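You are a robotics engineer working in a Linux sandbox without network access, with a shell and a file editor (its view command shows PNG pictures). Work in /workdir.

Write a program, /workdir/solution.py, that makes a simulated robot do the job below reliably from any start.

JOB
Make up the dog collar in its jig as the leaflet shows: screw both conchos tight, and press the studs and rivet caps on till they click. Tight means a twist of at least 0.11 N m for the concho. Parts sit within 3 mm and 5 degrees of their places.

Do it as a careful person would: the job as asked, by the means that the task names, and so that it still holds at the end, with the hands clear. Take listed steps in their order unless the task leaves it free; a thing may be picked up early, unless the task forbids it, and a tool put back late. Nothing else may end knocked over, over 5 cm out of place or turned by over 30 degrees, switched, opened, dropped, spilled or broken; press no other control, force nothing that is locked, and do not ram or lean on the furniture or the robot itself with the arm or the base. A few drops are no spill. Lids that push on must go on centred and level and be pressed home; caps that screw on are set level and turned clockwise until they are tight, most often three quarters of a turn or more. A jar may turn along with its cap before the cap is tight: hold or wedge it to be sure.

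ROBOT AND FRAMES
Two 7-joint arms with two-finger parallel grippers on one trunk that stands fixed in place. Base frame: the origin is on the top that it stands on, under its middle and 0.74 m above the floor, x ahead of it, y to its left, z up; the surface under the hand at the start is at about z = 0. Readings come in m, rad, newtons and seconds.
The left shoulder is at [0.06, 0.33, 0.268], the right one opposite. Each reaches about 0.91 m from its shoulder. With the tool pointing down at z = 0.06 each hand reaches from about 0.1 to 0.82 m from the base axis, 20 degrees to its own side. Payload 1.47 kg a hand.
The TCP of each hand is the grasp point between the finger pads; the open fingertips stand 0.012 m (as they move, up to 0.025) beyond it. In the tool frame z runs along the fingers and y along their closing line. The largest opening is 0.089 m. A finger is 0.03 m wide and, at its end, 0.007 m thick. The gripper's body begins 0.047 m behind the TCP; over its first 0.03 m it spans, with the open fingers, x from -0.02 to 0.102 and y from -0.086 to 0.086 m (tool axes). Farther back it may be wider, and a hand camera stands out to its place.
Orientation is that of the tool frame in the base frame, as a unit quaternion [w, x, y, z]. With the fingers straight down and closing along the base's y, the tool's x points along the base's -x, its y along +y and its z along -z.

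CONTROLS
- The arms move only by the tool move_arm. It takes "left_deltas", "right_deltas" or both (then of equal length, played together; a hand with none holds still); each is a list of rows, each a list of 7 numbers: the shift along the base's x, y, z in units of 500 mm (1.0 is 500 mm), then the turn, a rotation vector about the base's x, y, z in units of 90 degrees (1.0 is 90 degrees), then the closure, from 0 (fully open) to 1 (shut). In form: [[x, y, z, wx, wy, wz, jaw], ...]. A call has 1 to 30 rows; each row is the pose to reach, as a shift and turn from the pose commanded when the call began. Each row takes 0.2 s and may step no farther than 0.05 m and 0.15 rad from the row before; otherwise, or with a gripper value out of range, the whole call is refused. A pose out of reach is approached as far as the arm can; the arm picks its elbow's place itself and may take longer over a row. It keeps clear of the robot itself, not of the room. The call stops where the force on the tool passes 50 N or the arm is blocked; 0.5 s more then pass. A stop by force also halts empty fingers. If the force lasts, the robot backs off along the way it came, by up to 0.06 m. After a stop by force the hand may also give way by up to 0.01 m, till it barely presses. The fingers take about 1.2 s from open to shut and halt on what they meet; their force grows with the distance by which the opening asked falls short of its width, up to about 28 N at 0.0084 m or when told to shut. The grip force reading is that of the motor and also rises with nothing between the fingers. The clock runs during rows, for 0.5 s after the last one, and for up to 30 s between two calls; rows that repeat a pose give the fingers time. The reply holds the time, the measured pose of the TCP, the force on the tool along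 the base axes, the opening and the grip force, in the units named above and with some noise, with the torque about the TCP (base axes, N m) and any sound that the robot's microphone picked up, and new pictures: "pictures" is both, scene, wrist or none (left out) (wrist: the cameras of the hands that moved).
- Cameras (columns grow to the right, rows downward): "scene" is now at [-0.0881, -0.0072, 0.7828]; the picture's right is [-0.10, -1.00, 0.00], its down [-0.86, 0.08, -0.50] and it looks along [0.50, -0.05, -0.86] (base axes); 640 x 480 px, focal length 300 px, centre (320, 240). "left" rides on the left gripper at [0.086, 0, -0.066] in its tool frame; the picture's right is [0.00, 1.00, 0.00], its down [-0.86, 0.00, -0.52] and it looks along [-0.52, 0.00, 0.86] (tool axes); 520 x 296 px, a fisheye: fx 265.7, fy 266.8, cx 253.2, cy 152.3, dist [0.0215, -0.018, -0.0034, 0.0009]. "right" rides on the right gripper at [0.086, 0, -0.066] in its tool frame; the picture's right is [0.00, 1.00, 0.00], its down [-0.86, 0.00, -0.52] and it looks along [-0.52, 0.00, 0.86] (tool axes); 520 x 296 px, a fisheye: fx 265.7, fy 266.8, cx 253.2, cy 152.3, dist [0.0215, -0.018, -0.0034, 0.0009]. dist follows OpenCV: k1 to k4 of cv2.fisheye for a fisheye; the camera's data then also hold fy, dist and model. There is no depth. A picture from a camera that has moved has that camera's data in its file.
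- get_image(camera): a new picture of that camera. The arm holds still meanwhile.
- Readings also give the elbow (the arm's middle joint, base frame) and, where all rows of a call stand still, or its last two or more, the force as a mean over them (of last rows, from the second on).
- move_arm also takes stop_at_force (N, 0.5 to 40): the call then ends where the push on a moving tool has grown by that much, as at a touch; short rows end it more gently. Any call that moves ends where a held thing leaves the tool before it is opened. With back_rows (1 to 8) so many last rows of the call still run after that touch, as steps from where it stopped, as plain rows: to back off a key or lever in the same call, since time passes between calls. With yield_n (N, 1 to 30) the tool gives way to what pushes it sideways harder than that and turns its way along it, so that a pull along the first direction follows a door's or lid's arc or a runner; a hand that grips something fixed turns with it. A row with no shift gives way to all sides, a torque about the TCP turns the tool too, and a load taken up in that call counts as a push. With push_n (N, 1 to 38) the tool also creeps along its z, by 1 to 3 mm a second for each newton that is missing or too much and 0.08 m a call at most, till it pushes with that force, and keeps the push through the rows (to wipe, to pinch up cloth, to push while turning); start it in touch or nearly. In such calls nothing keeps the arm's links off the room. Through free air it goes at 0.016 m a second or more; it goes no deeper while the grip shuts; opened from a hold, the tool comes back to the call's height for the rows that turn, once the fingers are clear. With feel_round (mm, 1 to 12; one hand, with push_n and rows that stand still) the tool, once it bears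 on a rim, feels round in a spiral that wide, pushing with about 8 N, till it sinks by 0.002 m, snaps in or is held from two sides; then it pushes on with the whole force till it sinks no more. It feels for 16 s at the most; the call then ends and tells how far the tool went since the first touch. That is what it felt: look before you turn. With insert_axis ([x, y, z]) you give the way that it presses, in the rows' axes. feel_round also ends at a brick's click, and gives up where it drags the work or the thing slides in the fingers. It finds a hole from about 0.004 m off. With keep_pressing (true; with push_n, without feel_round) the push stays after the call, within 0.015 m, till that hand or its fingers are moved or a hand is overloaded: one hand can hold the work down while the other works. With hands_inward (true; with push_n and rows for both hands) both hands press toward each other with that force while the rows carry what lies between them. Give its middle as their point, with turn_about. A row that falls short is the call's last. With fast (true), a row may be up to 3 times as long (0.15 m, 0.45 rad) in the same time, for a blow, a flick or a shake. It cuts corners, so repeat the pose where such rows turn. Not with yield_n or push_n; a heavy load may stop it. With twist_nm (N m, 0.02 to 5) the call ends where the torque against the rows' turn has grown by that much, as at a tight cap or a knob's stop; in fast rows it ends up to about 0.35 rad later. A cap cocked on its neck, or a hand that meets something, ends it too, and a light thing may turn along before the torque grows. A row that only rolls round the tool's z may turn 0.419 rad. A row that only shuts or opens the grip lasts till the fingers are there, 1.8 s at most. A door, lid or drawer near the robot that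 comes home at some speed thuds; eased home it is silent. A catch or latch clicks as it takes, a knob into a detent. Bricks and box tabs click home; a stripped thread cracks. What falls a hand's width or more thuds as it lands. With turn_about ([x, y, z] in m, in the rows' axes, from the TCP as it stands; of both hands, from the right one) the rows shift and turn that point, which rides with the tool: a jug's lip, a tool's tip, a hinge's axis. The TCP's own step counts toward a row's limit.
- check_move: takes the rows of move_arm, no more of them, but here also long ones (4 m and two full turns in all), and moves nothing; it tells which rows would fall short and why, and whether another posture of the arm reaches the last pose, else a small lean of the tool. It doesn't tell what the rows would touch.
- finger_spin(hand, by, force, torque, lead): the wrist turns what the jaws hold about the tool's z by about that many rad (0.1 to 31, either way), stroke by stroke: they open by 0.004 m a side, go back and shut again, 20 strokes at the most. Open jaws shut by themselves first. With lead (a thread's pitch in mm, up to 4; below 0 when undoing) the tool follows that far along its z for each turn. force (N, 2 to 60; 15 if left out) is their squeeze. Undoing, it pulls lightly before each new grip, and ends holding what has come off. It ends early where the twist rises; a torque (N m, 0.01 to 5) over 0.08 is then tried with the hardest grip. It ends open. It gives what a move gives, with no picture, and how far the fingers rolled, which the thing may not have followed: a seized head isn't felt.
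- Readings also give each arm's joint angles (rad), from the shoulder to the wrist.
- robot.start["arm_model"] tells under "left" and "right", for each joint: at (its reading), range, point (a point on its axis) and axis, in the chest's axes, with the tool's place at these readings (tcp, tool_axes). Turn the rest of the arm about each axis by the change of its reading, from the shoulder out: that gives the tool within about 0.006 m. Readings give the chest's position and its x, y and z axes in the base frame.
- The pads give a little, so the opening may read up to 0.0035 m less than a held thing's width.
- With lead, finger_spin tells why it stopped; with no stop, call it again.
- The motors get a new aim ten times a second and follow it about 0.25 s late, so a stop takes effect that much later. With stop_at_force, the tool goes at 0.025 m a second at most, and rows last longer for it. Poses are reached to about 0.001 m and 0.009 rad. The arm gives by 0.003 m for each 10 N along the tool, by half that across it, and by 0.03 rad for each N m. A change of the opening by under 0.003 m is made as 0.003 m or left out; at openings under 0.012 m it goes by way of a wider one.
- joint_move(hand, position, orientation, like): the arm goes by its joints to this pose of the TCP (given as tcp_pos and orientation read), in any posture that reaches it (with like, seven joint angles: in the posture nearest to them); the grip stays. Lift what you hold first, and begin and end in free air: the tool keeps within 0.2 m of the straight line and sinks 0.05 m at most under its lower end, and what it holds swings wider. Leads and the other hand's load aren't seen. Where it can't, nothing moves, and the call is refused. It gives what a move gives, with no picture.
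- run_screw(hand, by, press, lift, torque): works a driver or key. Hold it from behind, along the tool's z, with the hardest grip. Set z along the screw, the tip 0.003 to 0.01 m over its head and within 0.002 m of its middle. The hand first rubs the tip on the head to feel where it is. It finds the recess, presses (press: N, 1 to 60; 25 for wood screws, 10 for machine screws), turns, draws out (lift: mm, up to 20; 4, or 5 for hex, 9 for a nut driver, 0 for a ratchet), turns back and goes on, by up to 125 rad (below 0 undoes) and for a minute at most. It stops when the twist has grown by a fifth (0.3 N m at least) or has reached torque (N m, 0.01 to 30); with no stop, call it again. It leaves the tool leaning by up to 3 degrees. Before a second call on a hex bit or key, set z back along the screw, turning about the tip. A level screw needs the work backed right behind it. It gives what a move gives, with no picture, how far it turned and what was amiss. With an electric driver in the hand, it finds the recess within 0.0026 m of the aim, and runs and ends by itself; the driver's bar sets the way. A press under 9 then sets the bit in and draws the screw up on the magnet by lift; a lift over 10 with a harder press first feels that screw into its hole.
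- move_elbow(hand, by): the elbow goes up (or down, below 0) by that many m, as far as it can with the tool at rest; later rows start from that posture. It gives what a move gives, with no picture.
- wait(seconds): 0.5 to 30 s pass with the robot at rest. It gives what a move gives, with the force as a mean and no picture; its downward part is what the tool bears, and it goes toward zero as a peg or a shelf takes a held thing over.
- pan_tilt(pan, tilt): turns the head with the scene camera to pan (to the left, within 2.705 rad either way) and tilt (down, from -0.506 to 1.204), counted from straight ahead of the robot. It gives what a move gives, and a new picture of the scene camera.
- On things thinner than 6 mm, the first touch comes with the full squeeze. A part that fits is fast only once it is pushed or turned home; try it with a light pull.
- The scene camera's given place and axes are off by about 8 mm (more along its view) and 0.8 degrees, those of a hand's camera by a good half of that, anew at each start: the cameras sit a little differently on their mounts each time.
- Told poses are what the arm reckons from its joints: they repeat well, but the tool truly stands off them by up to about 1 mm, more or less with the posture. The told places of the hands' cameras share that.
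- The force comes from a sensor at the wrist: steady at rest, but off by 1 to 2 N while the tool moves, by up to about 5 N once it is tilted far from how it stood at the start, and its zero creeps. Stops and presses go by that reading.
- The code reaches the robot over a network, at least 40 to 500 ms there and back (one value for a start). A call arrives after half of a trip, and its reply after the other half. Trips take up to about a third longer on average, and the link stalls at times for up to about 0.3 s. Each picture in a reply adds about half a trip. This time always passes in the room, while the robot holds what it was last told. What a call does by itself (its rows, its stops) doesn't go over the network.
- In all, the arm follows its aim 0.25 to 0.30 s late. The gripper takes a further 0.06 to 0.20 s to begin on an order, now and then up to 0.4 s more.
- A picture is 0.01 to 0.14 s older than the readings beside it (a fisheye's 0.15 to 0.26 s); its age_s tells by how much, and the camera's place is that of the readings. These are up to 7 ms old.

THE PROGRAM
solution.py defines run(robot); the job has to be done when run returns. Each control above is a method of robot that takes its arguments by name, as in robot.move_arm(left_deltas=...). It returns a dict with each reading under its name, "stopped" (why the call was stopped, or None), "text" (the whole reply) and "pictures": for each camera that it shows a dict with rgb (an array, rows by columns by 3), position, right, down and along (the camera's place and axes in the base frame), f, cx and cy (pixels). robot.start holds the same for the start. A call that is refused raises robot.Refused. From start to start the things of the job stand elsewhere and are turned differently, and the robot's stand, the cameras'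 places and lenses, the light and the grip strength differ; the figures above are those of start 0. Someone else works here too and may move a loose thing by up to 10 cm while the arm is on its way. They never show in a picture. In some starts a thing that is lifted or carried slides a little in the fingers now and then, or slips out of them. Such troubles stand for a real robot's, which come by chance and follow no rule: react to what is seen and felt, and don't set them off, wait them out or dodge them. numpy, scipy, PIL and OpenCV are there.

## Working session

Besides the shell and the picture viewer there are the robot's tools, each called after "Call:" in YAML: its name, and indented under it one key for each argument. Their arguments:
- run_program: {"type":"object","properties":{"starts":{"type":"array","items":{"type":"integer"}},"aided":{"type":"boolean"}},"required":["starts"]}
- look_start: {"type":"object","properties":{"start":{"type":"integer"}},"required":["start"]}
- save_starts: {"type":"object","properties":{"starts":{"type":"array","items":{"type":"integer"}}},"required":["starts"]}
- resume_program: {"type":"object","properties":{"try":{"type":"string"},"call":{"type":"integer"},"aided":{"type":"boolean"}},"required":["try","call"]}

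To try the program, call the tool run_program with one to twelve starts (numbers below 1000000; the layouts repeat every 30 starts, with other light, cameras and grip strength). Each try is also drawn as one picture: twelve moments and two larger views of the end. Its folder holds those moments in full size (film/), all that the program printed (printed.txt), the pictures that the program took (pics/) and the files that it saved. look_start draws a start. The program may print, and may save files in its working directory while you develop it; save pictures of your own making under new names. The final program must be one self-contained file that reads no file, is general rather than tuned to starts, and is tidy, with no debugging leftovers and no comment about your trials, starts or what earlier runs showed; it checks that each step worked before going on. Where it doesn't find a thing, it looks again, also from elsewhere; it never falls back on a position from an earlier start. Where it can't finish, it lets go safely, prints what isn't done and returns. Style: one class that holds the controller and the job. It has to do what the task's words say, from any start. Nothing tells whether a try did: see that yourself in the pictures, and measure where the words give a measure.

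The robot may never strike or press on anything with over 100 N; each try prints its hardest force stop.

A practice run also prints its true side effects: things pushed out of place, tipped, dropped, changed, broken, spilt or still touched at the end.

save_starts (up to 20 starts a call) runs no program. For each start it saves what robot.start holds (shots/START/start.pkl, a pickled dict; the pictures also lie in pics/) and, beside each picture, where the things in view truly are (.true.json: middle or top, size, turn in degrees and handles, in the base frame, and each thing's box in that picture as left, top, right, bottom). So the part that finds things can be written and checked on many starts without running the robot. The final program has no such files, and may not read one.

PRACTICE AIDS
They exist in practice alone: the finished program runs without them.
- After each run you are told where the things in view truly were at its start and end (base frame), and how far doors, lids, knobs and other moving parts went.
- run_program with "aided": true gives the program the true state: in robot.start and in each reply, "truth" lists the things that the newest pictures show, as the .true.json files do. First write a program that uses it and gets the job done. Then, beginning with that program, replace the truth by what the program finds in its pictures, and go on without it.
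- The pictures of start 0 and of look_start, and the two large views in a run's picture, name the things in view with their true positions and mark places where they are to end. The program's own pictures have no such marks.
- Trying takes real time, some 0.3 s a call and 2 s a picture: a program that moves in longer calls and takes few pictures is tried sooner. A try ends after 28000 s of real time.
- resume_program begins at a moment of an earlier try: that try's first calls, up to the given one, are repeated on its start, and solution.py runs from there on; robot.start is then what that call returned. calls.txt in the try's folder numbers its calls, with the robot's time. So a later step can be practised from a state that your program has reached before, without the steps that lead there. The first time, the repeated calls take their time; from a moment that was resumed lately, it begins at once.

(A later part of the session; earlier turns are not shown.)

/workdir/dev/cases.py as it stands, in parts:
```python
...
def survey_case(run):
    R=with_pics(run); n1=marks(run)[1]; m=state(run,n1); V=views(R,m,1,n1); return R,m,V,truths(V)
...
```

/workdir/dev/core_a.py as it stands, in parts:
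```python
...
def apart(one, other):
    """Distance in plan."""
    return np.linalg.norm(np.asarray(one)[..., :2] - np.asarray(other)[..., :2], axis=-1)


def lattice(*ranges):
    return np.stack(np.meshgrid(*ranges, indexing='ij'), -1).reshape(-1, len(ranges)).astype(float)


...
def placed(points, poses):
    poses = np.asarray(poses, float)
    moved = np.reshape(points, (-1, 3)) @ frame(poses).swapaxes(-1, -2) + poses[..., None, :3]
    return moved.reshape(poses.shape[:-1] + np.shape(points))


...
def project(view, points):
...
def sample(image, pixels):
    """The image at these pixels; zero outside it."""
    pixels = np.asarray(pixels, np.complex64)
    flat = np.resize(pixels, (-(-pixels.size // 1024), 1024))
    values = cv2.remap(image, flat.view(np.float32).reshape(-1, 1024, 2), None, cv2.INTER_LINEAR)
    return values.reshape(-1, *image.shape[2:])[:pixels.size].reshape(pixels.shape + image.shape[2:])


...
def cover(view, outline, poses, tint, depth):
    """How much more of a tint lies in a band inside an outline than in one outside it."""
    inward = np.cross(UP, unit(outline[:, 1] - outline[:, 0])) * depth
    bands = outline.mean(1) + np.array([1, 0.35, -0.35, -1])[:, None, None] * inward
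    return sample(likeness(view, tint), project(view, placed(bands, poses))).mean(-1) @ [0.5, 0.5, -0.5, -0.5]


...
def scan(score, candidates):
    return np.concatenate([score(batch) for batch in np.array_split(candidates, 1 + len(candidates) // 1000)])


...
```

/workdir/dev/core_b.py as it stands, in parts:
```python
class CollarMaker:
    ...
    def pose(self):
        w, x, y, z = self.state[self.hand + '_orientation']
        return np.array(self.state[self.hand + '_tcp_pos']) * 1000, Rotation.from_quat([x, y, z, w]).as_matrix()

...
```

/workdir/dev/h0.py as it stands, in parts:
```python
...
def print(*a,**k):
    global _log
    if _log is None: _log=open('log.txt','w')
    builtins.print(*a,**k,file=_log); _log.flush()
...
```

```bash
cd /workdir; sed -n 1310,1725p dev/core.py
```

```text
        self.move(position + max(48 - flat.pose[2], 20) * UP)

    def rest_flat(self):
        """Put the held flat part down to lie level: the strap on its rests, any other on a free spot."""
        grip, flat, prisms = self.grip, self.grip.thing, self.obstacles()
        if flat is self.strap:
            places = lattice([flat.rack[0]], [0, -20, 20], [flat.rack[2] - flat.thickness], flat.turns)
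        else:
            places = lattice(np.arange(20, 81, 10), np.arange(-200, 201, 20), [BOARD_TOP], np.arange(4) * np.pi / 2)
        poses = np.c_[placed(places[:, :3], self.board), places[:, 3] + self.board[3], np.zeros((len(places), 2))]
        axes = tool_axes(poses[:, 3] + grip.heading, grip.lean)
        positions = poses[:, :3] - axes @ grip.centre * [1, 1, 0] + finger_corner(grip.width, grip.lean) * UP
        higher = prisms[prisms[:, 6] > poses[0, 2] + 1]
        room = np.minimum(clearance(placed(flat.look.rim[:, 0], poses), 0, higher),
                          hand_gap(positions, axes, grip.width + 12, higher))
        swivel = Rotation.from_matrix(axes @ self.aim[1].T).magnitude()
        cost = np.where(room > 0, 0.3 * np.maximum(20 - room, 0) + swivel + 0.01 * np.abs(places[:, 1]), np.inf)
        hand, best, posture = self.choose(positions, axes, {self.hand: cost})
        self.travel(hand, positions[best] + 36 * UP, axes[best], posture)
        self.move(positions[best] + 16 * UP, speed=50, stop_at_force=5)
        self.move(positions[best] + 0.5 * UP, speed=10, stop_at_force=4)
        grip.margin = 8
        self.let_go()
        self.move(positions[best] + 50 * UP)

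    def seat_flat(self, flat):
        """Carry the held flat part over its posts and let it down."""
        grip, hand = self.grip, self.hand

        def tool_pose():
            seat = self.on_board(flat.seat) + grip.turn * np.eye(6)[3]
            axes = frame(seat) @ grip.frame.T
            return seat[:3] - axes @ grip.centre, axes

        rise = max(tip for _, _, tip in POSTS) - (flat.seat[2] - flat.thickness)
        position, axes = tool_pose()
        hover = position + (rise + 16) * UP + frame(self.board) @ [45 * (flat is self.strap), 0, 0]
        self.travel(hand, hover, axes, self.choose(hover[None], axes[None], {hand: 0})[2])
        for attempt in range(3):
            view = self.photograph(hover)
            guess = np.r_[view.tcp + view.tool @ grip.centre,
                          Rotation.from_matrix(view.tool @ grip.frame).as_euler('ZXY')]
            spread = {'strap': [1.2, 1.2, 0.4, 0.008, 0.015, 0], 'rosette': [1.2, 1.2, 0, 0, 0, 0]}
            spread = spread.get(flat.name, [1.2, 1.2, 0, 0.02, 0, 0]) + attempt * np.eye(6)[2]
            pose, quality = fit_drawings([flat.look], [view], guess, spread)
            if quality > 0.5:
                grip.centre, grip.frame = (pose[:3] - view.tcp) @ view.tool, view.tool.T @ frame(pose)
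            blank(view, placed(flat.look.rim[:, 0], pose))
            self.register([view])
            position, axes = tool_pose()
            axes = axes @ view.tool.T @ self.aim[1]
            self.move(at_height(position, hover[2]), axes)
            release = position + (max(grip.sink, 0) + 1) * UP
            if self.feel_onto(release, axes, position[2] + rise + 2, release[2] + 1.5):
                self.let_go()
                self.rise(position[2] + 50)
                return
        raise RuntimeError(f'the {flat.name} does not go over the posts')

    def is_seated(self, flat):
        seat = self.on_board(flat.seat)
        ends = placed(flat.look.rim[:, 0], flat.pose)
        turn = np.abs(np.angle(np.exp(1j * (flat.pose[3] - seat[3] - np.array(flat.turns))))).min()
        return (apart(flat.pose, seat) < 2.5 and flat.pose[2] < seat[2] + 2 and ends[:, 2].max() < seat[2] + 4
                and (flat.name == 'rosette' or turn < (0.012 if flat is self.strap else 0.08)))

    def lay(self, flat):
        """One go at laying a flat part; tells whether it is seated."""
        if self.setbacks:
            self.register(self.find_flat(flat))
        if not self.is_seated(flat):
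            self.take_flat(flat)
            if not self.grip.direct:
                raise RuntimeError(f'the {flat.name} needs another grip')
            self.seat_flat(flat)
            views = self.look_at(flat.pose[:3], 2)
            flat.pose, quality = fit_drawings([flat.look], views, flat.pose, flat.sway * [2.5, 2.5, 2.5, 2, 1, 0.6])
            self.register(views)
            if quality < 0.6 or not self.is_seated(flat):
                raise RuntimeError(f'the {flat.name} is not seated')
        flat.done = True
        return True

    # Turned parts

    def post_poses(self, post, centre, width):
        """Poses of the TCP that hold an upright part, with this middle in the tool frame, home on a post."""
        headings = self.board[3] + np.arange(24) * np.pi / 12
        axes = tool_axes(headings)
        middle = placed(at_height(post.place, post.seat - PROFILES[post.kind][0][0] + 1), self.board)
        positions = middle - axes @ centre
        gap = hand_gap(positions, axes, width + 8, self.obstacles())
        return positions, axes, np.where(gap > 1.5, np.maximum(4.5 - gap, 0) + 2 * np.abs(np.cos(headings)), np.inf)

    def plan_part(self, part, post):
        """The best grip on a turned part: one that takes it to the post, or else one that sets it upright."""
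        tilt, yaw = np.degrees(np.arccos(part.axis[2])), np.arctan2(part.axis[1], part.axis[0])
        upright = tilt < 14
        axis = UP if upright else part.axis
        headings = np.arange(0, 360, 15) if upright or tilt > 172 else [0, 180, 15, -15, 165, 195, 30, -30, 90, -90]
        leans = [0, -12, 12] if upright else [-20, -15, -10, -5, 0, 5, 10, 20, 30]
        heading, lean, offset, depth, margin = lattice(
            yaw + np.radians(headings), np.radians(leans), [-12, -9, -4, 0, 4, 9, 12], [3, 4.5, 6, 9], [9, 5]).T
        axes = tool_axes(heading, lean)
        closing = axes[:, :, 1]
        skew = np.abs(closing @ axis)
        by_ends = skew > 0.7
        (bottom, _), (_, radius), (shoulder, _) = np.array(PROFILES[part.kind])[:3, :2]
        near, far = extent(part.kind, axis, closing), extent(part.kind, axis, -closing)
        width = np.where(by_ends, near + far, 2 * radius)
        band = np.where(by_ends, 0, (bottom + shoulder) / 2)
        point = part.centre + np.outer(band, axis) + closing * (by_ends * (near - far) / 2)[:, None]
        floor = part.centre[2] - extent(part.kind, axis, -UP)
        depth = np.minimum(depth, (point[:, 2] - floor - 1 - 15 * np.abs(np.sin(lean)) - offset * np.sin(lean))
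                           / np.cos(lean))
        pad = np.c_[offset, 0 * offset, fingertip(width) - depth]
        positions = point - (axes @ pad[..., None])[..., 0]
        held = np.where(by_ends[:, None], axis @ axes, unit(axis @ axes * [1, 0, 1]))
        centres = pad - held * band[:, None]
        line = pad[:, None] + held[:, None] * np.linspace(-0.5, 0.5, 7)[:, None] * (shoulder - bottom)
        inset = np.minimum(15 - np.abs(line[..., 0]), fingertip(width)[:, None] - line[..., 2])
        hold = np.clip(inset / 4, 0, 1).mean(1)
        shift = band * (closing @ axis)
        opening = np.where(by_ends, width, 2 * np.maximum(near - shift, far + shift)) + margin
        prisms = self.obstacles(part)
        gap = np.minimum(hand_gap(positions, axes, opening, prisms), hand_gap(positions, axes, width, prisms))
        cost = (8 * (1 - hold) + 3 * np.maximum(4.5 - gap, 0) + 0.4 * (9 - margin) + 2 * np.abs(lean)
                + np.where(by_ends, 6 + 12 * abs(axis[2]), 14 * skew) + 0.05 * np.abs(offset))
        cost[(gap < 1.2) | (hold < 0.25)] = np.inf
        staged = 8 + landing(part.kind, centres[:, None], held[:, None], width[:, None], LEANS)[1].min(1)
        targets, target_axes, hindrance = self.post_poses(post, [0, 0, fingertip(2 * radius) + bottom + 1], 2 * radius)
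        delivery = {hand: np.min(hindrance + 2 * self.postures(hand, targets, target_axes)[1]) for hand in HANDS}
        staged += min(*delivery.values(), 60)
        direct = {hand: upright & (lean == 0) & (np.abs(offset) < 10) & (delivery[hand] < staged) for hand in HANDS}
        costs = {hand: cost + np.where(direct[hand], delivery[hand], staged) for hand in HANDS}
        hand, best, posture = self.choose(positions, axes, costs)
        grip = SimpleNamespace(thing=part, width=width[best], margin=margin[best], opening=opening[best],
                               centre=centres[best], axis=held[best], load=centres[[best]], direct=direct[hand][best],
                               offset=positions[best] - part.centre, axes=axes[best])
        return hand, posture, grip

    def take_part(self, part, post):
        hand, posture, grip = self.plan_part(part, post)
        self.travel(hand, part.centre + grip.offset + HOVER, grip.axes, posture)
        view = self.photograph(opening=FULL_OPENING)
        pose = np.r_[part.centre, part.axis]
        pose = climb(lambda poses: part_match(part.kind, [view], poses, 0.5)[0] - 2 * apart(poses, pose) ** 2,
                     pose, [0.7, 0.7, 0, 0, 0, 0], 6, 50)
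        if part_match(part.kind, [view], pose[None], 0.5)[1][0] < 0.25:
            raise RuntimeError(f'the {part.kind} has been moved')
        position = pose[:3] + grip.offset
        self.close_on(position, grip.axes, grip.width, grip.opening)
        grip.centre = grip.centre + (position - self.pose()[0]) @ grip.axes * [1, 0, 1]
        self.grip = grip
        self.move(position + HOVER, speed=80)

    def nudge(self, part):
        """Draw a part that defies the fingers into the open, with a shut fingertip on its top."""
        prisms = self.obstacles(part)
        surface = skin(part, 0, 1)
        top = surface[surface[:, 2] > surface[:, 2].max() - 0.3].mean(0)
        heading, bearing, x, y = lattice(*[np.arange(16) * np.pi / 8] * 2, [-10, 0, 10], [-3, 0, 3]).T
        axes, ways = tool_axes(heading), tilted(np.pi / 2, bearing)
        starts = top + (axes @ np.c_[x, y, 0 * x - fingertip(0)][..., None])[..., 0]
        gap = np.min([hand_gap(starts + length * ways - 0.7 * UP, axes, 0, prisms) for length in (0, 12, 24)], 0)
        higher = prisms[prisms[:, 6] > surface[:, 2].min() + 2]
        room = sum(np.minimum(clearance((at_height(top, 0) + length * ways)[:, None], 0, higher), 25)
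                   for length in (5, 15, 25))
        cost = (0.3 * (75 - room) + 4 * np.abs(ways @ part.axis) + 0.2 * np.sum((starts - top) * ways, 1)
                + np.maximum(4 - gap, 0) + 0.02 * apart(top + 30 * ways, self.board))
        hand, best, posture = self.choose(starts, axes, dict.fromkeys(HANDS, np.where(gap > 1.2, cost, np.inf)))
        self.travel(hand, starts[best] + HOVER, axes[best], posture)
        self.move(opening=0, hold=7)
        self.lower(starts[best] + 7 * UP, hold=1)
        self.steer(starts[best] - 3 * UP, speed=8, stop_at_force=3)
        self.move(self.aim[0] - self.give() @ (2.5 * UP), hold=1)
        self.move(self.aim[0] + 24 * ways[best], speed=10, hold=2, stop_at_force=8)
        self.move(self.aim[0] + HOVER, speed=50)
        part.centre = part.centre + 10 * ways[best]

    def set_down(self):
        """Put the held turned part on a free spot of the board, as nearly upright as it gets."""
        grip, prisms = self.grip, self.obstacles()
        spots = placed(lattice(np.arange(-13, 96, 12), np.arange(-200, 201, 16), [BOARD_TOP]), self.board)
        room = clearance(spots[:, None], 0, prisms[prisms[:, 6] > spots[0, 2] + 2])
        roomy = np.argsort(0.01 * apart(spots, self.aim[0]) - np.minimum(room, 32) + 0.02 * np.abs(spots[:, 1]))[:40]
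        heights, badness = landing(grip.thing.kind, grip.centre, grip.axis, grip.width, LEANS)
        spot, lean, heading = lattice(roomy, np.argsort(badness)[:6], np.arange(24) * np.pi / 12).T
        spot, lean = spot.astype(int), lean.astype(int)
        axes = tool_axes(heading, LEANS[lean])
        positions = (spots[spot] - axes @ grip.centre) * [1, 1, 0] + np.outer(spots[spot, 2] + heights[lean], UP)
        gap = hand_gap(positions, axes, grip.width + 12, prisms[np.abs(prisms[:, 6] - spots[0, 2]) > 1])
        cost = (badness[lean] + 0.25 * np.maximum(32 - room[spot], 0) + 0.5 * np.maximum(10 - gap, 0)
                + 0.003 * apart(positions, self.aim[0]))
        cost[(gap < 4) | (room[spot] < 16)] = np.inf
        hand, best, posture = self.choose(positions, axes, {self.hand: cost})
        self.travel(hand, positions[best] + 35 * UP, axes[best], posture)
        self.lower(positions[best] + 7 * UP, hold=1)
        error = np.clip(self.aim[0] - self.pose()[0], -1, 1)
        self.move(positions[best] + error, speed=10, hold=1, stop_at_force=8)
        grip.margin = 12
        self.let_go()
        self.move(positions[best] + 45 * UP, speed=80)

    def put_on(self, post):
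        """Carry the held upright part to its post and slip it on."""
        grip, kind = self.grip, post.kind
        positions, axes, cost = self.post_poses(post, grip.centre, grip.width)
        hand, best, posture = self.choose(positions, axes, {self.hand: cost})
        axes, half = axes[best], -PROFILES[kind][0][0]
        hover = positions[best] + 26 * UP
        self.travel(hand, hover, axes, posture)
        for _ in range(2):
            view = self.photograph(hover)
            self.register([view])
            tip = placed(post.place, self.board)
            grip.centre = at_height(grip.centre, self.gauge(tip + half * UP - axes @ grip.centre) - tip[2] - half)

            def poses(changes):
                return np.c_[view.tcp + (grip.centre + changes * [1, 0, 0]) @ view.tool.T,
                             -tilted(changes[:, 1], 0) @ view.tool.T]

            change = climb(lambda changes: part_match(kind, [view], poses(changes), 0.5)[0]
                           - 2 * changes[:, 0] ** 2 - 100 * changes[:, 1] ** 2, np.zeros(3), [1, 0.05, 0], 6, 50)
            grip.centre = grip.centre + change * [1, 0, 0]
            touch = tip + half * UP - axes @ grip.centre
            home = touch - (tip[2] - post.seat - 0.5) * UP
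            if self.feel_onto(home, axes, touch[2] + 2, touch[2] - 1.5):
                if self.pose()[0][2] > home[2] + 1.8 and not self.clicked:
                    self.move(at_height(self.aim[0], home[2]), speed=4, stop_at_force=8)
                post.axis = self.pose()[0] + axes @ grip.centre
                post.covered = True
                self.parts = [part for part in self.parts if part is not grip.thing]
                self.let_go()
                return
        raise RuntimeError(f'the {kind} does not go onto its post')

    def gauge(self, expected):
        """The TCP's height at which the held part, which may have slid, meets the post's tip beside its bore."""
        aside = expected + 4.7 * self.aim[1][:, 1]
        self.move(aside + 9 * UP)
        if self.steer(aside - 2 * UP, speed=8, stop_at_force=3):
            raise RuntimeError('the post is not to be felt')
        height = self.pose()[0][2]
        self.move(at_height(self.aim[0], height + 2.5), hold=1)
        return height

    def press(self, post):
        """Press a stud or cap down with a shut fingertip until it clicks.

        The arm yields sideways under an upright load and would tilt the part, so each step allows for that.
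        """
        def tip():
            position, axes = self.pose()
            return position + fingertip(0) * axes[:, 2]

        top = at_height(post.axis, post.seat - 2 * PROFILES[post.kind][0][0] + fingertip(0))
        self.move(top + 16 * UP)
        top += 3.5 * self.aim[1][:, 1]
        self.move(top + 9 * UP, opening=0, hold=6)
        idle = self.force()
        post.covered = not self.steer(top - 3 * UP, speed=10, stop_at_force=4)
        touch = tip()
        for push in (5, 9, 13, 17, 21, 25, 29, 33, 37, 39, 0) * post.covered:
            if not (self.clicked and push):
                excess = self.force() - idle - push * UP
                self.move(self.aim[0] + self.give() @ excess + at_height(touch - tip(), 0), speed=15, hold=2)
        self.move(at_height(self.aim[0], top[2] + 30))
        return self.clicked

    def screw(self, post):
        """Turn a concho down until it takes the twist asked for."""
        middle = at_height(post.axis, post.seat + 4.5 + fingertip(25))
        tight = False
        for _ in range(5):
            self.lower(middle + 3 * UP, opening=34, hold=3)
            self.steer(middle, speed=20, hold=1, stop_at_force=7)
            self.move(opening=0)
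            post.covered = abs(self.width() - 25) < 3
            if post.covered:
                self.command('finger_spin', hand=self.hand, by=14, force=20, torque=TIGHT, lead=0.5)
                self.take_over(self.hand)
                tight = 'torque asked for' in self.state['text']
            if tight or not post.covered:
                break
        self.move(opening=max(self.width(), 34), hold=4)
        self.move(self.aim[0] + 40 * UP)
        return tight

    def return_to(self, post):
        """Bring the open fingers back over a part that stands on its post."""
        self.register(self.look_at(placed(post.place, self.board), 2))
        post.axis = placed(post.place, self.board)
        positions, axes, cost = self.post_poses(post, [0, 0, fingertip(25)], 25)
        hand, best, posture = self.choose(positions + 30 * UP, axes, dict.fromkeys(HANDS, cost))
        self.travel(hand, positions[best] + 30 * UP, axes[best], posture)
        self.move(opening=34, hold=4)

    def failures(self, part):
        """How often the taking of a part has failed where this one lies."""
        return sum(apart(part.centre, place) < 10 for place in self.troubles)

    def next_part(self, kind):
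        """The part of a kind that promises the least trouble.

        If none is known, the bench is searched anew, and then faint likenesses are followed up too.
        """
        views = []
        for across, least in ((None, None), (30, 0.17), (130, 0.11)):
            if across:
                views += [view for hand in HANDS for view in self.sweep(hand, across)]
                self.take_stock(views, placed([50, 0, 0], self.board), (280, 480), least)
            parts = [part for part in self.parts if part.kind == kind]
            if parts:
                return min(parts, key=lambda part: 250 * self.failures(part) + 200 * (part.axis[2] < 0.9)
                           + 3000 * max(0.3 - part.quality, 0) + apart(part.centre, self.aim[0]))
        raise RuntimeError(f'no {kind} is to be seen')

    def fetch(self, part, post):
        """Take up a part, or every few failures shift it instead; tells whether it is held."""
        self.troubles.append(part.centre)
        part = self.examine(part)
        if self.failures(part) % 3 == 0 < self.failures(part):
            self.nudge(part)
            return False
        self.take_part(part, post)
        self.troubles.pop()
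        return True

    def make_room(self, post):
        """One go at clearing loose parts away from a post; tells whether there is none to clear."""
        strays = [part for part in self.parts
                  if apart(part.centre, placed(post.place, self.board)) < 45 and self.failures(part) < 5]
        if strays and self.fetch(strays[0], post):
            self.set_down()
        return not strays

    def fasten(self, post):
        """One go at a post's stud, cap or concho; tells whether it is fast."""
        if not self.make_room(post):
            return False
        if post.covered:
            self.return_to(post)
        else:
            if not self.fetch(self.next_part(post.kind), post):
                return False
            if not self.grip.direct:
                self.set_down()
                return False
            self.put_on(post)
        post.done = self.screw(post) if post.kind == 'concho' else self.press(post)
        if not post.covered:
            self.take_stock(self.look_at(post.axis, 3, height=110), post.axis, (90, 90))
        if not post.done:
            raise RuntimeError(f'the {post.name} is not fast')
        return True

    # The job

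    def attempt(self, step, *things):
        """One go at a step; tells whether it reported success."""
        try:
            return step(*things)
        except self.faults as setback:
            print(f'Setback: {setback}.')
            self.setbacks += 1
            return False

    def recover(self):
        """Put down whatever is held, on a free spot or else where it is, and lift the hand clear."""
        for _ in range(3):
            if self.grip:
                self.rise(80)
                self.attempt(self.set_down if hasattr(self.grip.thing, 'kind') else self.rest_flat)
        if self.grip:
            self.move(at_height(self.aim[0], 20), speed=25, stop_at_force=5)
            self.let_go()
        if self.hand:
            self.rise(85)

    def persist(self, step, *things, goes=10):
        """Repeat a step until it reports success."""
        self.setbacks = 0
        for _ in range(goes):
            if self.state['time'] > TIME_ALLOWED:
                break
            if self.attempt(step, *things):
                return True
            self.attempt(self.recover)
        return False

    def work(self):
        """The steps in the leaflet's order, then once more those that failed or had no footing."""
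        if not (self.persist(self.survey, goes=3) and self.persist(self.lay, self.strap, goes=20)):
            return
        for post in 2 * sorted(self.posts, key=lambda post: post.letter):
            if not post.done:
                under = [flat for flat in self.flats[1:] if post.letter != 'D' and apart(flat.seat, post.place) < 30]
                self.persist(self.make_room, post)
                if all(flat.done or self.persist(self.lay, flat) for flat in under):
                    self.persist(self.fasten, post, goes=16)

    def run(self):
        self.work()
        if self.hand:
            self.attempt(self.rise, 100)
            self.attempt(self.park)
        missing = [thing.name for thing in self.flats + self.posts if not thing.done]
        print('Not done: ' + ', '.join(missing) + '.' if missing else 'The collar is made up.')


def run(robot):
    CollarMaker(robot).run()
```

```bash
cd /workdir; cat dev/cases.py; cat dev/t_239.py; cat dev/t_q2.py; cat dev/wrap.py; cat dev/mont.py
```

```text
"""dev: recorded views for take_stock"""
from rr import *
from core import *
import core,glob,os,re
KIND={'rivet cap':'cap','concho':'concho','cone stud':'stud'}
def runs(pat='01[4569]_*'):
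    return [os.path.basename(d) for d in sorted(glob.glob('/workdir/runs/'+pat)) if len(glob.glob(d+'/state_*'))>2 and os.path.exists(d+'/state_0000.pkl')]
def marks(run): return [int(f[-8:-4]) for f in sorted(glob.glob(f'/workdir/runs/{run}/state_*.pkl'))]
def truths(V):
    T=[]
    for v in V:
        for t in v.truth or []:
            if t['name'] in KIND:
                c=np.array(t['centre'])*1000
                if all(apart(c,o.centre)>3 for o in T): T.append(SimpleNamespace(kind=KIND[t['name']],centre=c,tilt=t['tilt']))
    return T
def views(R,m,a,b): return [view(R,n,m) for n in range(a,b+1) if n in R and R[n][2].get('pictures') and 'scene' not in R[n][2]['pictures']]
def survey_case(run):
    R=with_pics(run); n1=marks(run)[1]; m=state(run,n1); V=views(R,m,1,n1); return R,m,V,truths(V)
def tilt(p): return np.degrees(np.arccos(np.clip(p.axis[2],-1,1)))
from cases import *
from mont import mont
R=with_pics('036_start239'); m=state('036_start239',313); V=views(R,m,313,320); P=np.array([411,257,25.])
ims=[np.ascontiguousarray(v.rgb[...,::-1]) for v in V]+[cv2.cvtColor(np.uint8(255*likeness(v,'tab')),cv2.COLOR_GRAY2BGR) for v in V]
mont(ims,'/workdir/dev/out.png',3,1); print([(v.n,v.tcp) for v in V])
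for v in V:
    px=project(v,P-[0,8,0]); c=v.rgb[int(px.imag)-2:int(px.imag)+3,int(px.real)-2:int(px.real)+3].mean((0,1)); print(c,np.log((c[[0,2]]+2)/(c[1]+2)).round(2).tolist())
import re,glob,os,numpy as np
out={}; tk={}
for d in sorted(glob.glob('/workdir/runs/0[123]*')):
    run=os.path.basename(d)
    if run<'019' or not os.path.exists(d+'/log.txt'): continue
    L=open(d+'/log.txt').read().split('\n')
    for i,l in enumerate(L):
        g=re.match(r' found \d+ (\w+) .*?(err \[([^\]]*)\])?$',l)
        if g and L[i-1].startswith('    fallen'):
            e=np.hypot(*np.array(g[3].split(),float)[:2]) if g[3] else -1
            out.setdefault(g[1],[]).append((float(L[i-1].split()[2]),round(e)))
            if L[i-2].startswith('    fallen'): out[g[1]].append((float(L[i-2].split()[2]),'x'))
        g=re.match(r'== \d+ \S+ \S+ lay (\w+)',l)
        if g and L[i+1].startswith('    fit'): tk.setdefault(g[1],[]).append(float(L[i+1].split(' q ')[1].split()[0]))
for k,v in out.items(): print(k,[f'{a}/{b}' for a,b in sorted(v,key=lambda x:x[0])][:45])
for k,v in tk.items(): print('take',k,len(v),sorted(v)[:12])
"""dev only: runs core with a recorder, a log and saved states"""
import sys,os,pickle,time,traceback,shutil,json
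import numpy as np, core
from core import *
np.set_printoptions(precision=1,suppress=True,linewidth=220)
KIND={'rivet cap':'cap','concho':'concho','cone stud':'stud'}
LOG=[None]; BAD=[0]
def log(*a): print(*a,file=LOG[0],flush=True)
class Rec:
    def __init__(s,r,n=0):
        s._r=r; s.start=r.start; s.Refused=r.Refused; s.f=open('rec.pkl','wb'); s.n=n; s.truth=r.start.get('truth') or []; s.last=r.start; s.forces=[]
        s.dump('start',{},r.start)
    def dump(s,name,kw,o):
        o=dict(o)
        if 'pictures' in o: o['pictures']={c:{k:v for k,v in p.items() if k!='rgb'} for c,p in o['pictures'].items()}
        pickle.dump((s.n,name,kw,o),s.f); s.f.flush()
    def __getattr__(s,name):
        fn=getattr(s._r,name)
        def call(**kw):
            s.n+=1
            try: o=fn(**kw)
            except s.Refused as e:
                s.dump(name,kw,{'refused':str(e)}); log('   REFUSED',s.n,name,e); raise
            if name=='check_move': s.n-=1; return o
            if o.get('truth') and o.get('pictures'): s.truth=o['truth']
            s.last=o; s.dump(name,kw,o); s.forces.append(o[('left' if 'left_deltas' in kw else 'right')+'_wrist_force'])
            odd=[l for l in o['text'].split('\n') if not l.startswith(('time','left_','right_','left joints','right joints','chest','head','truth','picture'))]
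            if odd and ((o['stopped'] and 'as much as' not in o['text']) or ('heard' in o['text'] and 'heard: snap' not in o['text']) or 'reach' in o['text'] or name=='finger_spin'):
                h=kw.get('hand') or ('left' if 'left_deltas' in kw else 'right')
                log('   .',s.n,name,np.array(o[h+'_tcp_pos'])*1000,o[h+'_wrist_force'],' | '.join(odd)[:230])
            return o
        return call
def show(x):
    if hasattr(x,'axis') and hasattr(x,'centre') and hasattr(x,'kind'):
        return f'<{x.kind} {x.centre} tilt {np.degrees(np.arccos(np.clip(x.axis[2],-1,1))):.0f} az {np.degrees(np.arctan2(x.axis[1],x.axis[0])):.0f} q {getattr(x,"quality",0):.2f} d {getattr(x,"doubt",0):.2f}>'
    return getattr(x,'name','')
def pose6(p): return f'{p[:3]} {np.degrees(p[3:])}'
class Dev(CollarMaker):
    resumed=False
    def truth_of(s,thing):
        T=s.robot.truth
        if hasattr(thing,'kind'): c=thing.centre; T=[t for t in T if t['name'] in KIND]
        else: c=thing.pose[:3]; T=[t for t in T if thing.name in t['name']]
        if not T: return ''
        t=min(T,key=lambda t:apart(np.array(t['centre'])*1000,c))
        return f"TRUE {KIND.get(t['name'],'')} {np.array(t['centre'])*1000} tilt {t['tilt']} yaw {t['yaw']} err {c-np.array(t['centre'])*1000}"
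    def persist(s,step,*things,goes=10):
        if s.resumed and (not things or things[0].done): return True
        if things and CFG.get('only') and things[0].name not in CFG['only']: return True
        def st(*a):
            with open(f'state_{s.robot.n:04d}.pkl','wb') as f: pickle.dump({k:v for k,v in s.__dict__.items() if k not in('robot','state','faults')},f)
            log(f'== {s.robot.n} t={s.state["time"]:.0f} cpu={time.process_time():.0f}',step.__name__,*map(show,a))
            if s.state['time']>CFG.get('time',2600) or BAD[0]>CFG.get('bad',10): log('!! DEV ABORT'); print('DEV ABORT'); raise SystemExit
            try: return step(*a)
            except s.faults as e:
                BAD[0]+='another grip' not in str(e)
                if 'no hand' in str(e) and CFG.get('drop'):
                    s.stuck=getattr(s,'stuck',0)+1
                    if s.stuck%2==0: log('!! DEV SKIP'); return True
                log('!! SETBACK',s.robot.n,*[f.name for f in traceback.extract_tb(e.__traceback__)][1:],e); raise
        r=super().persist(st,*things,goes=goes+CFG.get('drop',0))
        if not r: log('!! GAVE UP',*map(show,things))
        if things and things[0].name==CFG.get('until'): raise SystemExit
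        return r
    def survey(s):
        r=super().survey(); log(' board',pose6(s.board),'leaflet',pose6(s.leaflet),'mounts',*[np.r_[m[:3],np.degrees(m[3:])] for m in s.mounts.values()])
        for p in s.parts+s.spools: log('  ',show(p))
        return r
    def examine(s,part):
        p=super().examine(part); log(' examined',s.robot.n,show(p),s.truth_of(p)); return p
    def find_flat(s,f):
        try: return super().find_flat(f)
        finally: log(' found',s.robot.n,f.name,pose6(f.pose),s.truth_of(f))
    def register(s,v):
        b=s.board.copy(); super().register(v); log(' register',s.robot.n,pose6(s.board),'change',pose6(s.board-b))
    def take_flat(s,f):
        super().take_flat(f); g=s.grip; log(' holds',f.name,g.centre,f'w {g.width:.0f} sink',g.sink,'lean',g.lean,'margin',g.margin,'direct',g.direct,np.round(g.frame[:,2],2).tolist())
    def seat_flat(s,f):
        k=s.__dict__.setdefault('drops',{}); key=f.name+str(f.seat[1]); k[key]=k.get(key,0)+1
        g=s.grip
        if k[key]<=CFG.get('drop',0) and (f is not s.strap or k[key]<=CFG.get('strap',0)):
            rnd=np.random.default_rng([k[key],len(k),int(s.board[0]*100)]); p,a=s.aim; share=max(rnd.uniform(-0.2,1),0)
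            seat=s.on_board(f.seat)+g.turn*np.eye(6)[3]; A=frame(seat)@g.frame.T; P=at_height(seat[:3]-A@g.centre,p[2])+frame(s.board)@[45*(f is s.strap),0,0]
            mid=p+share*(P-p); mid[2]=max(mid[2],(45+f.thickness*UP-A@g.centre)[2]); A=rotation(share*Rotation.from_matrix(A@a.T).as_rotvec())@a
            s.move(mid,A); s.grip=None; s.move(mid+np.r_[rnd.normal(0,9,2),0],rotation(rnd.normal(0,0.05,3)*[f is not s.strap,1,0])@A,opening=g.width+14,hold=1); s.grip=g; s.let_go(); BAD[0]-=1
            raise RuntimeError('DEV DROP')
        super().seat_flat(f)
    def close_on(s,p,a,w,o,**k):
        try: super().close_on(p,a,w,o,**k)
        finally: log(' closed',s.robot.n,s.hand,'aim',p,'at',s.pose()[0],'x',np.round(a[:,0],2).tolist(),f'width {s.width():.1f} for {w:.1f}')
    def feel_onto(s,p,a,above,entered):
        n=s.robot.n; r=super().feel_onto(p,a,above,entered); log(' felt',s.robot.n,r,'calls',s.robot.n-n,'aim',p,'at',s.pose()[0],f'entered<{entered:.1f}','grip',s.grip and s.grip.centre); return r
    def gauge(s,e):
        h=super().gauge(e); log(' gauged',s.robot.n,f'{h-e[2]:.1f}'); return h
    def nudge(s,p):
        log(' NUDGE',s.robot.n,show(p)); super().nudge(p); log(' nudged',s.robot.n,s.pose()[0],show(p))
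    def let_go(s):
        g=s.grip; p,a=s.pose(); super().let_go(); log(' let go',s.robot.n,'at',p,f'lean {np.degrees(np.arcsin(a[2,0])):.0f}',show(g.thing),'F',s.state[s.hand+'_wrist_force'])
    def take_part(s,part,post):
        super().take_part(part,post); g=s.grip; log(' holds',g.centre,np.round(g.axis,2).tolist(),'direct',g.direct,f'margin {g.margin}')
    def press(s,post):
        c=s.clicked; s.robot.forces=[]; r=super().press(post); log(' pressed',s.robot.n,r,'covered',post.covered,'early'*c,*[np.array(f) for f in s.robot.forces if f[2]>3]); return r
CFG=json.load(open('/workdir/dev/cfg.json'))
def spy(name):
    f=getattr(core,name)
    def g(*a,**k):
        r=f(*a,**k); 
        if name=='fit_fallen': log(f'    fallen q {r[1]:.2f}',pose6(r[0]),'from',pose6(a[2]))
        if name=='fit_drawings' and sys._getframe(1).f_code.co_name not in('<genexpr>','fit_fallen'): log('    fit',*[m.tone for m in a[0]],len(a[1]),f'q {r[1]:.2f}','moved',pose6(r[0]-a[2]))
        if name=='fit_mount': log(f'    mount q {r[2]:.2f}',pose6(r[1]))
        return r
    setattr(core,name,g)
def run(robot):
    LOG[0]=open('log.txt','w'); shutil.copy('/workdir/dev/core.py','core_used.txt'); spy('fit_drawings'); spy('fit_mount'); spy('fit_fallen')
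    if CFG.get('state'):
        m=Dev.__new__(Dev); m.__dict__.update(pickle.load(open(CFG['state'],'rb'))); m.__dict__.setdefault('barred',[]); m.robot=Rec(robot,int(CFG['state'][-8:-4])); m.state=robot.start; m.resumed=True; m.faults=(RuntimeError,robot.Refused)
    else: m=Dev(Rec(robot))
    try: exec(open(CFG['exp']).read(),dict(globals(),m=m)) if CFG.get('exp') else m.run()
    except SystemExit: pass
    except Exception: log(traceback.format_exc()); print(traceback.format_exc()[-600:])
    log('END',m.robot.n,m.state['time'],time.process_time())
import sys,cv2,numpy as np,os
def mont(files,out,cols=2,scale=2,crop=None):
    ims=[]
    for f in files:
        im=cv2.imread(f) if isinstance(f,str) else f.copy()
        if crop: im=im[crop[1]:crop[3],crop[0]:crop[2]]
        im=cv2.resize(im,None,fx=scale,fy=scale,interpolation=cv2.INTER_CUBIC)
        if isinstance(f,str): cv2.putText(im,os.path.basename(f)[:-4],(3,14),0,0.5,(0,255,255),1)
        ims.append(im)
    H=max(i.shape[0] for i in ims);W=max(i.shape[1] for i in ims)
    ims=[cv2.copyMakeBorder(i,0,H-i.shape[0]+2,0,W-i.shape[1]+2,cv2.BORDER_CONSTANT) for i in ims]
    while len(ims)%cols: ims.append(np.zeros_like(ims[0]))
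    cv2.imwrite(out,np.vstack([np.hstack(ims[i:i+cols]) for i in range(0,len(ims),cols)]))
if __name__=='__main__':
    out,cols,scale=sys.argv[1],int(sys.argv[2]),float(sys.argv[3])
    a=sys.argv[4:];crop=None
    if ',' in a[0]: crop=[int(v) for v in a[0].split(',')];a=a[1:]
    mont(a,out,cols,scale,crop)
```

```bash
cd /workdir; ls runs/036_start239 | head -50; tail -60 runs/036_start239/log.txt | cut -c1-220
```

```text
calls.txt
core_used.txt
film
film.png
log.txt
pics
printed.txt
rec.pkl
solution.py
state_0000.pkl
state_0048.pkl
state_0067.pkl
state_0086.pkl
state_0118.pkl
state_0151.pkl
state_0170.pkl
state_0188.pkl
state_0219.pkl
state_0241.pkl
state_0261.pkl
state_0281.pkl
state_0313.pkl
state_0315.pkl
state_0335.pkl
state_0356.pkl
state_0369.pkl
state_0387.pkl
state_0399.pkl
state_0418.pkl
state_0436.pkl
state_0448.pkl
state_0461.pkl
state_0481.pkl
state_0509.pkl
state_0528.pkl
state_0561.pkl
state_0581.pkl
state_0614.pkl
state_0625.pkl
state_0648.pkl
state_0666.pkl
state_0685.pkl
state_0716.pkl
state_0735.pkl
state_0771.pkl
state_0792.pkl
state_0802.pkl
state_0812.pkl
 closed 660 right aim [421.9 -38.6  40.6] at [421.5 -38.4  40.5] x [-0.98, 0.01, 0.17] width 13.6 for 13.6
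 holds [ 3.3  0.  23.5] [-0.93, 0.0, 0.37] direct False margin 9.0
 let go 665 at [426.8 -40.6  42.7] lean -20 <stud [424.3 -44.9  20. ] tilt 92 az -120 q 0.54 d 0.34> F [-0.1, 0.1, -0.6]
== 666 t=1606 cpu=237 fasten stud on post 9
 examined 672 <stud [424.8 -44.2  18.9] tilt 90 az -117 q 0.39 d 0.38> 
 closed 678 right aim [422.2 -49.2  38.4] at [421.9 -49.3  38.7] x [-0.46, -0.89, 0.0] width 14.0 for 13.6
 holds [-6.5 -0.  19.8] [1.0, -0.0, -0.01] direct False margin 9.0
 let go 683 at [421.1 -46.   36.4] lean 68 <stud [425.3 -61.4  20. ] tilt 22 az -75 q 0.39 d 0.38> F [-0.1, -0.4, -0.6]
== 685 t=1646 cpu=243 fasten stud on post 9
 examined 692 <stud [423.1 -57.8  21.1] tilt 1 az 137 q 0.39 d 0.11> 
 closed 698 right aim [423.3 -57.9  38.5] at [423.3 -57.8  38.8] x [-0.03, 1.0, 0.0] width 14.0 for 13.6
 holds [-0.1  0.  17.7] [0.0, 0.0, -1.0] direct True margin 9.0
    fit bright 1 q 1.24 moved [ 0.8  0.2 -0. ] [-0.1  0.   0. ]
 register 701 [330.6  -5.1  -0. ] [-0.1  0.   0. ] change [ 0.8  0.2 -0. ] [-0.1  0.   0. ]
 gauged 704 0.2
 felt 706 True calls 2 aim [ 260.4 -126.9   47.4] at [ 260.3 -127.2   47.7] entered<50.7 grip [ 0.   0.  17.9]
 let go 707 at [ 260.3 -127.2   47.7] lean 0 <stud [ 260.3 -127.2   33.3] tilt 0 az -45 q 0.39 d 0.11> F [-0.1, 0.0, -0.7]
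 pressed 716 True covered True  [ 0.  -0.1  3.3] [-0.2  0.   7.2] [ 0.3  0.  10.8] [-0.3 -0.4 15.6]
== 716 t=1703 cpu=246 make_room stud on post 10
== 716 t=1703 cpu=246 fasten stud on post 10
 examined 722 <stud [ 390.5 -346.6    6.8] tilt 90 az -75 q 0.31 d 0.14> 
 closed 728 right aim [ 388.8 -353.    27.7] at [ 388.9 -353.1   27.9] x [-0.0, -1.0, 0.0] width 14.0 for 13.6
 holds [-6.4  0.  21.1] [1.0, -0.0, -0.0] direct False margin 9.0
 let go 733 at [409.1 -28.7  38.4] lean 68 <stud [413.6 -45.3  20. ] tilt 22 az -75 q 0.31 d 0.14> F [0.3, -0.3, -0.9]
== 735 t=1744 cpu=251 fasten stud on post 10
 examined 742 <stud [412.  -40.5  21.1] tilt 0 az -19 q 0.40 d 0.15> 
 closed 752 left aim [411.9 -41.7  38.4] at [412.  -42.   38.3] x [0.44, -0.9, 0.0] width 13.6 for 13.6
 holds [-0.3  0.  17.2] [0.0, 0.0, -1.0] direct True margin 9.0
    fit bright 1 q 1.21 moved [-0.9 -1.4  0. ] [-0.2  0.   0. ]
 register 755 [329.7  -6.5   0. ] [-0.3  0.   0. ] change [-0.9 -1.4  0. ] [-0.2  0.   0. ]
 gauged 758 0.4
 felt 760 True calls 2 aim [ 258.8 -161.4   47.1] at [ 259.5 -161.2   49.5] entered<50.4 grip [-1.3  0.  17.6]
 let go 762 at [ 259.5 -161.2   47.6] lean 0 <stud [ 259.5 -159.9   33.3] tilt 0 az 45 q 0.40 d 0.15> F [0.0, 0.2, 0.4]
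 pressed 771 True covered True  [ 0.6 -0.8  4.5] [0.3 0.  9.1] [ 0.2 -0.1 13.1] [ 1.1 -0.7 15.1]
== 771 t=1816 cpu=255 make_room stud on post 1
== 771 t=1816 cpu=255 lay tab
!! SETBACK 771 lay take_flat take_flat plan_flat choose no hand can get there
== 771 t=1816 cpu=255 lay tab
    fallen q 0.98 [260.9 211.   22.2] [-451.7   -4.6   35.5] from [254.  209.9  20. ] [-450.    0.    0.]
 found 784 tab [260.9 211.   22.2] [-451.7   -4.6   35.5] 
    fit bright 5 q 1.26 moved [-0.5  1.2  0.1] [0.2 0.  0. ]
 register 784 [329.3  -5.3   0. ] [-0.2  0.   0. ] change [-0.5  1.2  0. ] [0.2 0.  0. ]
    fit dark 1 q 0.80 moved [ 0.3 -3.   0. ] [1.6 0.  0. ]
 closed 791 right aim [261.  204.1  45.1] at [261.3 203.9  43.9] x [-0.0, -0.97, 0.25] width 49.2 for 40.2
!! SETBACK 791 lay take_flat take_flat close_on close_on the fingers did not close on the part as planned
== 792 t=1873 cpu=261 lay tab
    fallen q 0.78 [261.1 210.3  18.6] [-449.4   -0.4    7.4] from [250.8 208.7  20. ] [-460.9    0.     0. ]
 found 802 tab [261.1 210.3  18.6] [-449.4   -0.4    7.4] 
    fit bright 5 q 1.22 moved [ 0.7 -0.2  0.3] [0.2 0.  0. ]
 register 802 [330.   -5.5   0. ] [-0.  0.  0.] change [ 0.7 -0.2  0. ] [0.2 0.  0. ]
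!! SETBACK 802 lay take_flat take_flat plan_flat choose no hand can get there
== 802 t=1899 cpu=266 lay tab
    fallen q 0.74 [259.  210.4  18.8] [-629.8    2.9   -9.5] from [267.4 207.7  20. ] [-619.8    0.     0. ]
 found 812 tab [259.  210.4  18.8] [-629.8    2.9   -9.5] 
    fit bright 5 q 1.22 moved [-0.2  0.   0. ] [-0.  0.  0.]
 register 812 [329.8  -5.5   0. ] [-0.1  0.   0. ] change [-0.2  0.   0. ] [-0.  0.  0.]
!! SETBACK 812 lay take_flat take_flat plan_flat choose no hand can get there
== 812 t=1925 cpu=271 lay tab
!! DEV ABORT
END 812 1925.4 270.651525579
```

```bash
cd /workdir; cat dev/rr.py; cat dev/stock.py; df -h . | tail -1; for d in runs/*; do n=$(ls $d/pics 2>/dev/null | wc -l); s=$(ls $d/state_* 2>/dev/null | wc -l); [ $n -gt 20 -a $s -gt 1 ] && echo -n "$(basename $d):$n/$s "; done
```

```text
"""dev: read records"""
import pickle,sys,numpy as np,cv2
np.set_printoptions(precision=1,suppress=True,linewidth=200)
def load(run):
    out={}
    with open(f'/workdir/runs/{run}/rec.pkl','rb') as f:
        while True:
            try: n,name,kw,o=pickle.load(f); out[n]=(name,kw,o)
            except EOFError: return out
def hand_of(kw): return kw.get('hand') or ('left' if 'left_deltas' in kw else 'right')
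def line(n,name,kw,o):
    h=hand_of(kw)
    if 'refused' in o: return f'{n} {name} REFUSED'
    rows=kw.get(h+'_deltas'); opt={k:v for k,v in kw.items() if k not in(h+'_deltas','hand','position','orientation','like')}
    d=f'{len(rows)}r{np.array(rows[-1][:3])*500}' if rows else ''
    odd=[l[:70] for l in o['text'].split('\n') if not l.startswith(('time','left','right','chest','head','truth','picture'))]
    return f"{n} {o['time']:.1f} {h[0]} {name[:5]} {d} {opt or ''} p{np.array(o[h+'_tcp_pos'])*1000} F{np.array(o[h+'_wrist_force'])} w{o[h+'_width']*1000:.1f} g{o[h+'_gripper_force']} {' | '.join(odd)}".replace('  ',' ').replace('[ ','[')
if __name__=='__main__':
    R=load(sys.argv[1])
    for r in sys.argv[2:]:
        a,b=map(int,r.split('-'))
        for n in range(a,b+1):
            if n in R: print(line(n,*R[n]))
        print()
def with_pics(run):
    import glob,os
    R=load(run); fs=sorted(glob.glob(f'/workdir/runs/{run}/pics/*.png'),key=lambda f:int(os.path.basename(f).split('_')[0]))
    fs=[f for f in fs if not os.path.basename(f).startswith('000_')]
    ns=[(n,c) for n in sorted(R)[1:] for c in R[n][2].get('pictures',{})]
    fs=fs[len(fs)-len(ns):]
    for (n,c),f in zip(ns,fs):
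        assert c in os.path.basename(f); R[n][2]['pictures'][c]['file']=f
    return R
def state(run,n):
    import glob,core
    f=[f for f in sorted(glob.glob(f'/workdir/runs/{run}/state_*.pkl')) if int(f[-8:-4])<=n][-1]
    m=core.CollarMaker.__new__(core.CollarMaker); m.__dict__.update(pickle.load(open(f,'rb'))); return m
def view(R,n,m):
    import core
    o=R[n][2]; (h,p),=o['pictures'].items(); p=dict(p,rgb=cv2.imread(p['file'])[...,::-1])
    v=core.make_view(p) if h=='scene' else core.hand_view(p,np.array(o[h+'_tcp_pos'])*1000,o[h+'_width']*1000,m.mounts[h])
    v.n=n; v.hand=h; v.truth=o.get('truth'); return v
"""dev: survey recall: stock.py module pattern..."""
from cases import *
import importlib,time
mod=importlib.import_module(sys.argv[1]); L=pickle.load(open('layouts.pkl','rb'))
for run in sum((runs(p) for p in sys.argv[2:]),[]):
    R,m,V,T=survey_case(run); m.__class__=mod.CollarMaker; m.parts=[]; m.grip=None
    T=[SimpleNamespace(kind=KIND[t['name']],centre=np.array(t['centre'])*1000,tilt=t['tilt']) for t in L[int(run.split('start')[1])%30] if t['name'] in KIND]
    t=time.process_time(); m.take_stock(V,placed([50,0,0],m.board),(240,480)); t=time.process_time()-t
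    out=[]
    for tr in T:
        p=min(m.parts,key=lambda p:apart(p.centre,tr.centre))
        if apart(p.centre,tr.centre)>5 or p.kind!=tr.kind: out.append(f'MISS {tr.kind} {tr.centre[:2].round()} t{tr.tilt}')
    for p in m.parts:
        if min(apart(p.centre,tr.centre) for tr in T)>5: out.append(f'GHOST {p.kind} {p.centre[:2].round()} q{p.quality:.2f}')
    print(run[4:],len(T),f'{t:.0f}s',' | '.join(out),flush=True)
/dev/vda        252G  5.8G   76G   8% /
014_start18:674/69 014_start9:470/50 015_start18:98/7 015_start19:106/9 016_start72:234/19 016_start77:300/33 016_start83:312/33 016_start89:332/31 018_start83:42/5 019_start102:266/25 019_start107:268/26 019_start60:310/30 019_start68:242/23 019_start71:306/27 019_start76:250/23 019_start87:734/41 019_start88:278/26 020_start122:316/32 020_start125:248/23 021_start121:256/24 021_start123:342/39 021_start124:254/24 021_start126:316/27 021_start127:406/43 021_start130:280/26 021_start133:450/44 021_start134:252/24 021_start135:298/28 021_start139:238/22 021_start147:320/28 021_start152:342/33 025_start120:156/11 025_start124:142/11 025_start127:140/11 025_start139:142/11 026_start120:346/28 026_start124:310/26 026_start127:298/25 026_start139:308/25 029_start120:322/26 029_start124:312/24 029_start127:228/17 029_start139:316/26 030_start183:258/25 030_start187:268/26 030_start189:260/22 030_start193:280/27 030_start200:316/27 030_start201:244/23 030_start202:266/25 030_start204:446/45 030_start205:364/35 030_start206:274/26 031_start183:54/8 033_start213:308/29 033_start219:260/24 034_start220:260/25 034_start221:342/33 034_start222:264/25 034_start223:262/25 034_start224:272/26 034_start225:248/23 034_start226:716/25 034_start227:288/27 034_start228:284/24 034_start229:256/24 034_start243:304/28 036_start230:264/25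 036_start231:268/25 036_start232:398/35 036_start233:312/32 036_start234:258/24 036_start235:254/24 036_start236:252/24 036_start237:304/30 036_start238:290/29 036_start239:398/39 036_start256:244/23 
```

```bash
cd /workdir; cat > dev/t_flat.py <<'E'
"""dev: how well each flat stands out on its rack in the survey's views"""
from cases import *
import importlib
mod=importlib.import_module(sys.argv[1])
rows={}
for run in sum((runs(p) for p in sys.argv[2:]),[]):
    R,m,V,T=survey_case(run)
    for f in m.flats[1:]:
        seen=[v for v in sorted(V,key=lambda v:np.linalg.norm(v.origin-f.pose[:3])) if sample(v.clear,project(v,placed(f.look.rim[:,0],f.pose))).min()>0.9][:2]
        others=np.array([o.pose for o in m.flats if o is not f])
        steps,turns=np.arange(-130,131,4),np.unique(np.arange(-8,8)*8*f.sway[3])
        if f.name=='tab':
            P=lattice(f.pose[0]+steps,f.pose[1]+steps,[20],f.pose[3]+turns,[0],[0])
            s=scan(lambda p:sum(mod.cover(v,f.look.rim[::3],p,f.name,6) for v in seen)*(apart(p[:,None],others).min(1)>12),P)/2
            near=apart(P,f.pose)<8; far=apart(P,f.pose)>25; b=P[far][s[far].argmax()]
            cs=[]
            for v in seen:
                px=project(v,f.pose[:3]-[0,8,0]); c=v.rgb[int(px.imag)-2:int(px.imag)+3,int(px.real)-2:int(px.real)+3].mean((0,1)); cs.append(c.round().astype(int).tolist())
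            print(run[4:],f'{s[near].max():.2f} {s[far].max():.2f}',(b[:2]-m.board[:2]).round(),cs,flush=True)
E
dev/py t_flat.py core '03[046]_*' '021_*' '019_*' 2>&1 | cut -c1-110
```

```text
start183 0.38 0.23 [-50. 208.] [[94, 78, 62], [18, 12, 7]]
start187 0.50 0.24 [-50. 228.] [[92, 74, 56], [34, 22, 13]]
start189 0.59 0.25 [-50. 208.] [[62, 52, 44], [39, 29, 22]]
start193 0.32 0.35 [-50. 216.] [[16, 8, 5], [100, 93, 90]]
start200 0.69 0.23 [-50. 208.] [[102, 84, 65], [48, 33, 23]]
start201 0.46 0.27 [-49. 216.] [[81, 65, 48], [15, 9, 5]]
start202 0.36 0.25 [-49. 208.] [[60, 48, 42], [31, 20, 14]]
start204 0.42 0.29 [-50. 220.] [[68, 53, 40], [32, 21, 13]]
start205 0.44 0.19 [-49. 228.] [[95, 80, 64], [29, 21, 13]]
start206 0.44 0.20 [-49. 252.] [[74, 57, 43], [28, 17, 11]]
start220 0.59 0.23 [ 82. 236.] [[105, 87, 68], [43, 31, 23]]
start221 0.32 0.23 [-49. 216.] [[22, 12, 7], [88, 83, 78]]
start222 0.40 0.24 [-10. 340.] [[57, 42, 32], [37, 23, 13]]
start223 0.50 0.29 [-49. 220.] [[81, 62, 46], [59, 42, 26]]
start224 0.35 0.18 [-50. 252.] [[59, 47, 38], [12, 6, 4]]
start225 0.35 0.23 [ 74. 152.] [[33, 23, 16], [126, 126, 125]]
start226 0.53 0.22 [ 79. 236.] [[64, 51, 41], [41, 27, 18]]
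start227 0.16 0.22 [-49. 208.] [[14, 9, 5], [75, 77, 79]]
start228 0.26 0.25 [-50. 216.] [[14, 8, 5], [68, 65, 64]]
start229 0.62 0.21 [ 86. 236.] [[71, 58, 46], [45, 30, 21]]
start243 0.38 0.23 [-50. 220.] [[71, 58, 49], [36, 24, 17]]
start230 0.50 0.22 [-50. 252.] [[73, 58, 46], [41, 26, 17]]
start231 0.45 0.24 [-49. 252.] [[92, 71, 52], [36, 23, 14]]
start232 0.52 0.22 [-49. 228.] [[99, 80, 61], [38, 26, 17]]
start233 0.43 0.22 [-49. 220.] [[72, 57, 45], [34, 21, 14]]
start234 0.46 0.22 [-50. 220.] [[73, 59, 45], [20, 12, 8]]
start235 0.33 0.16 [ 82. 236.] [[50, 40, 34], [25, 15, 10]]
start236 0.46 0.26 [-50. 220.] [[82, 63, 50], [33, 21, 14]]
start237 0.48 0.25 [-49. 212.] [[62, 50, 36], [28, 17, 9]]
start238 0.61 0.24 [-49. 260.] [[92, 73, 58], [51, 33, 22]]
start239 0.44 0.28 [-49. 220.] [[87, 69, 50], [32, 20, 10]]
start256 0.35 0.24 [-49. 208.] [[30, 18, 10], [116, 103, 92]]
Traceback (most recent call last):
  File "/workdir/dev/t_flat.py", line 11, in <module>
    steps,turns=np.arange(-130,131,4),np.unique(np.arange(-8,8)*8*f.sway[3])
                                                                  ^^^^^^
AttributeError: 'types.SimpleNamespace' object has no attribute 'sway'
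```

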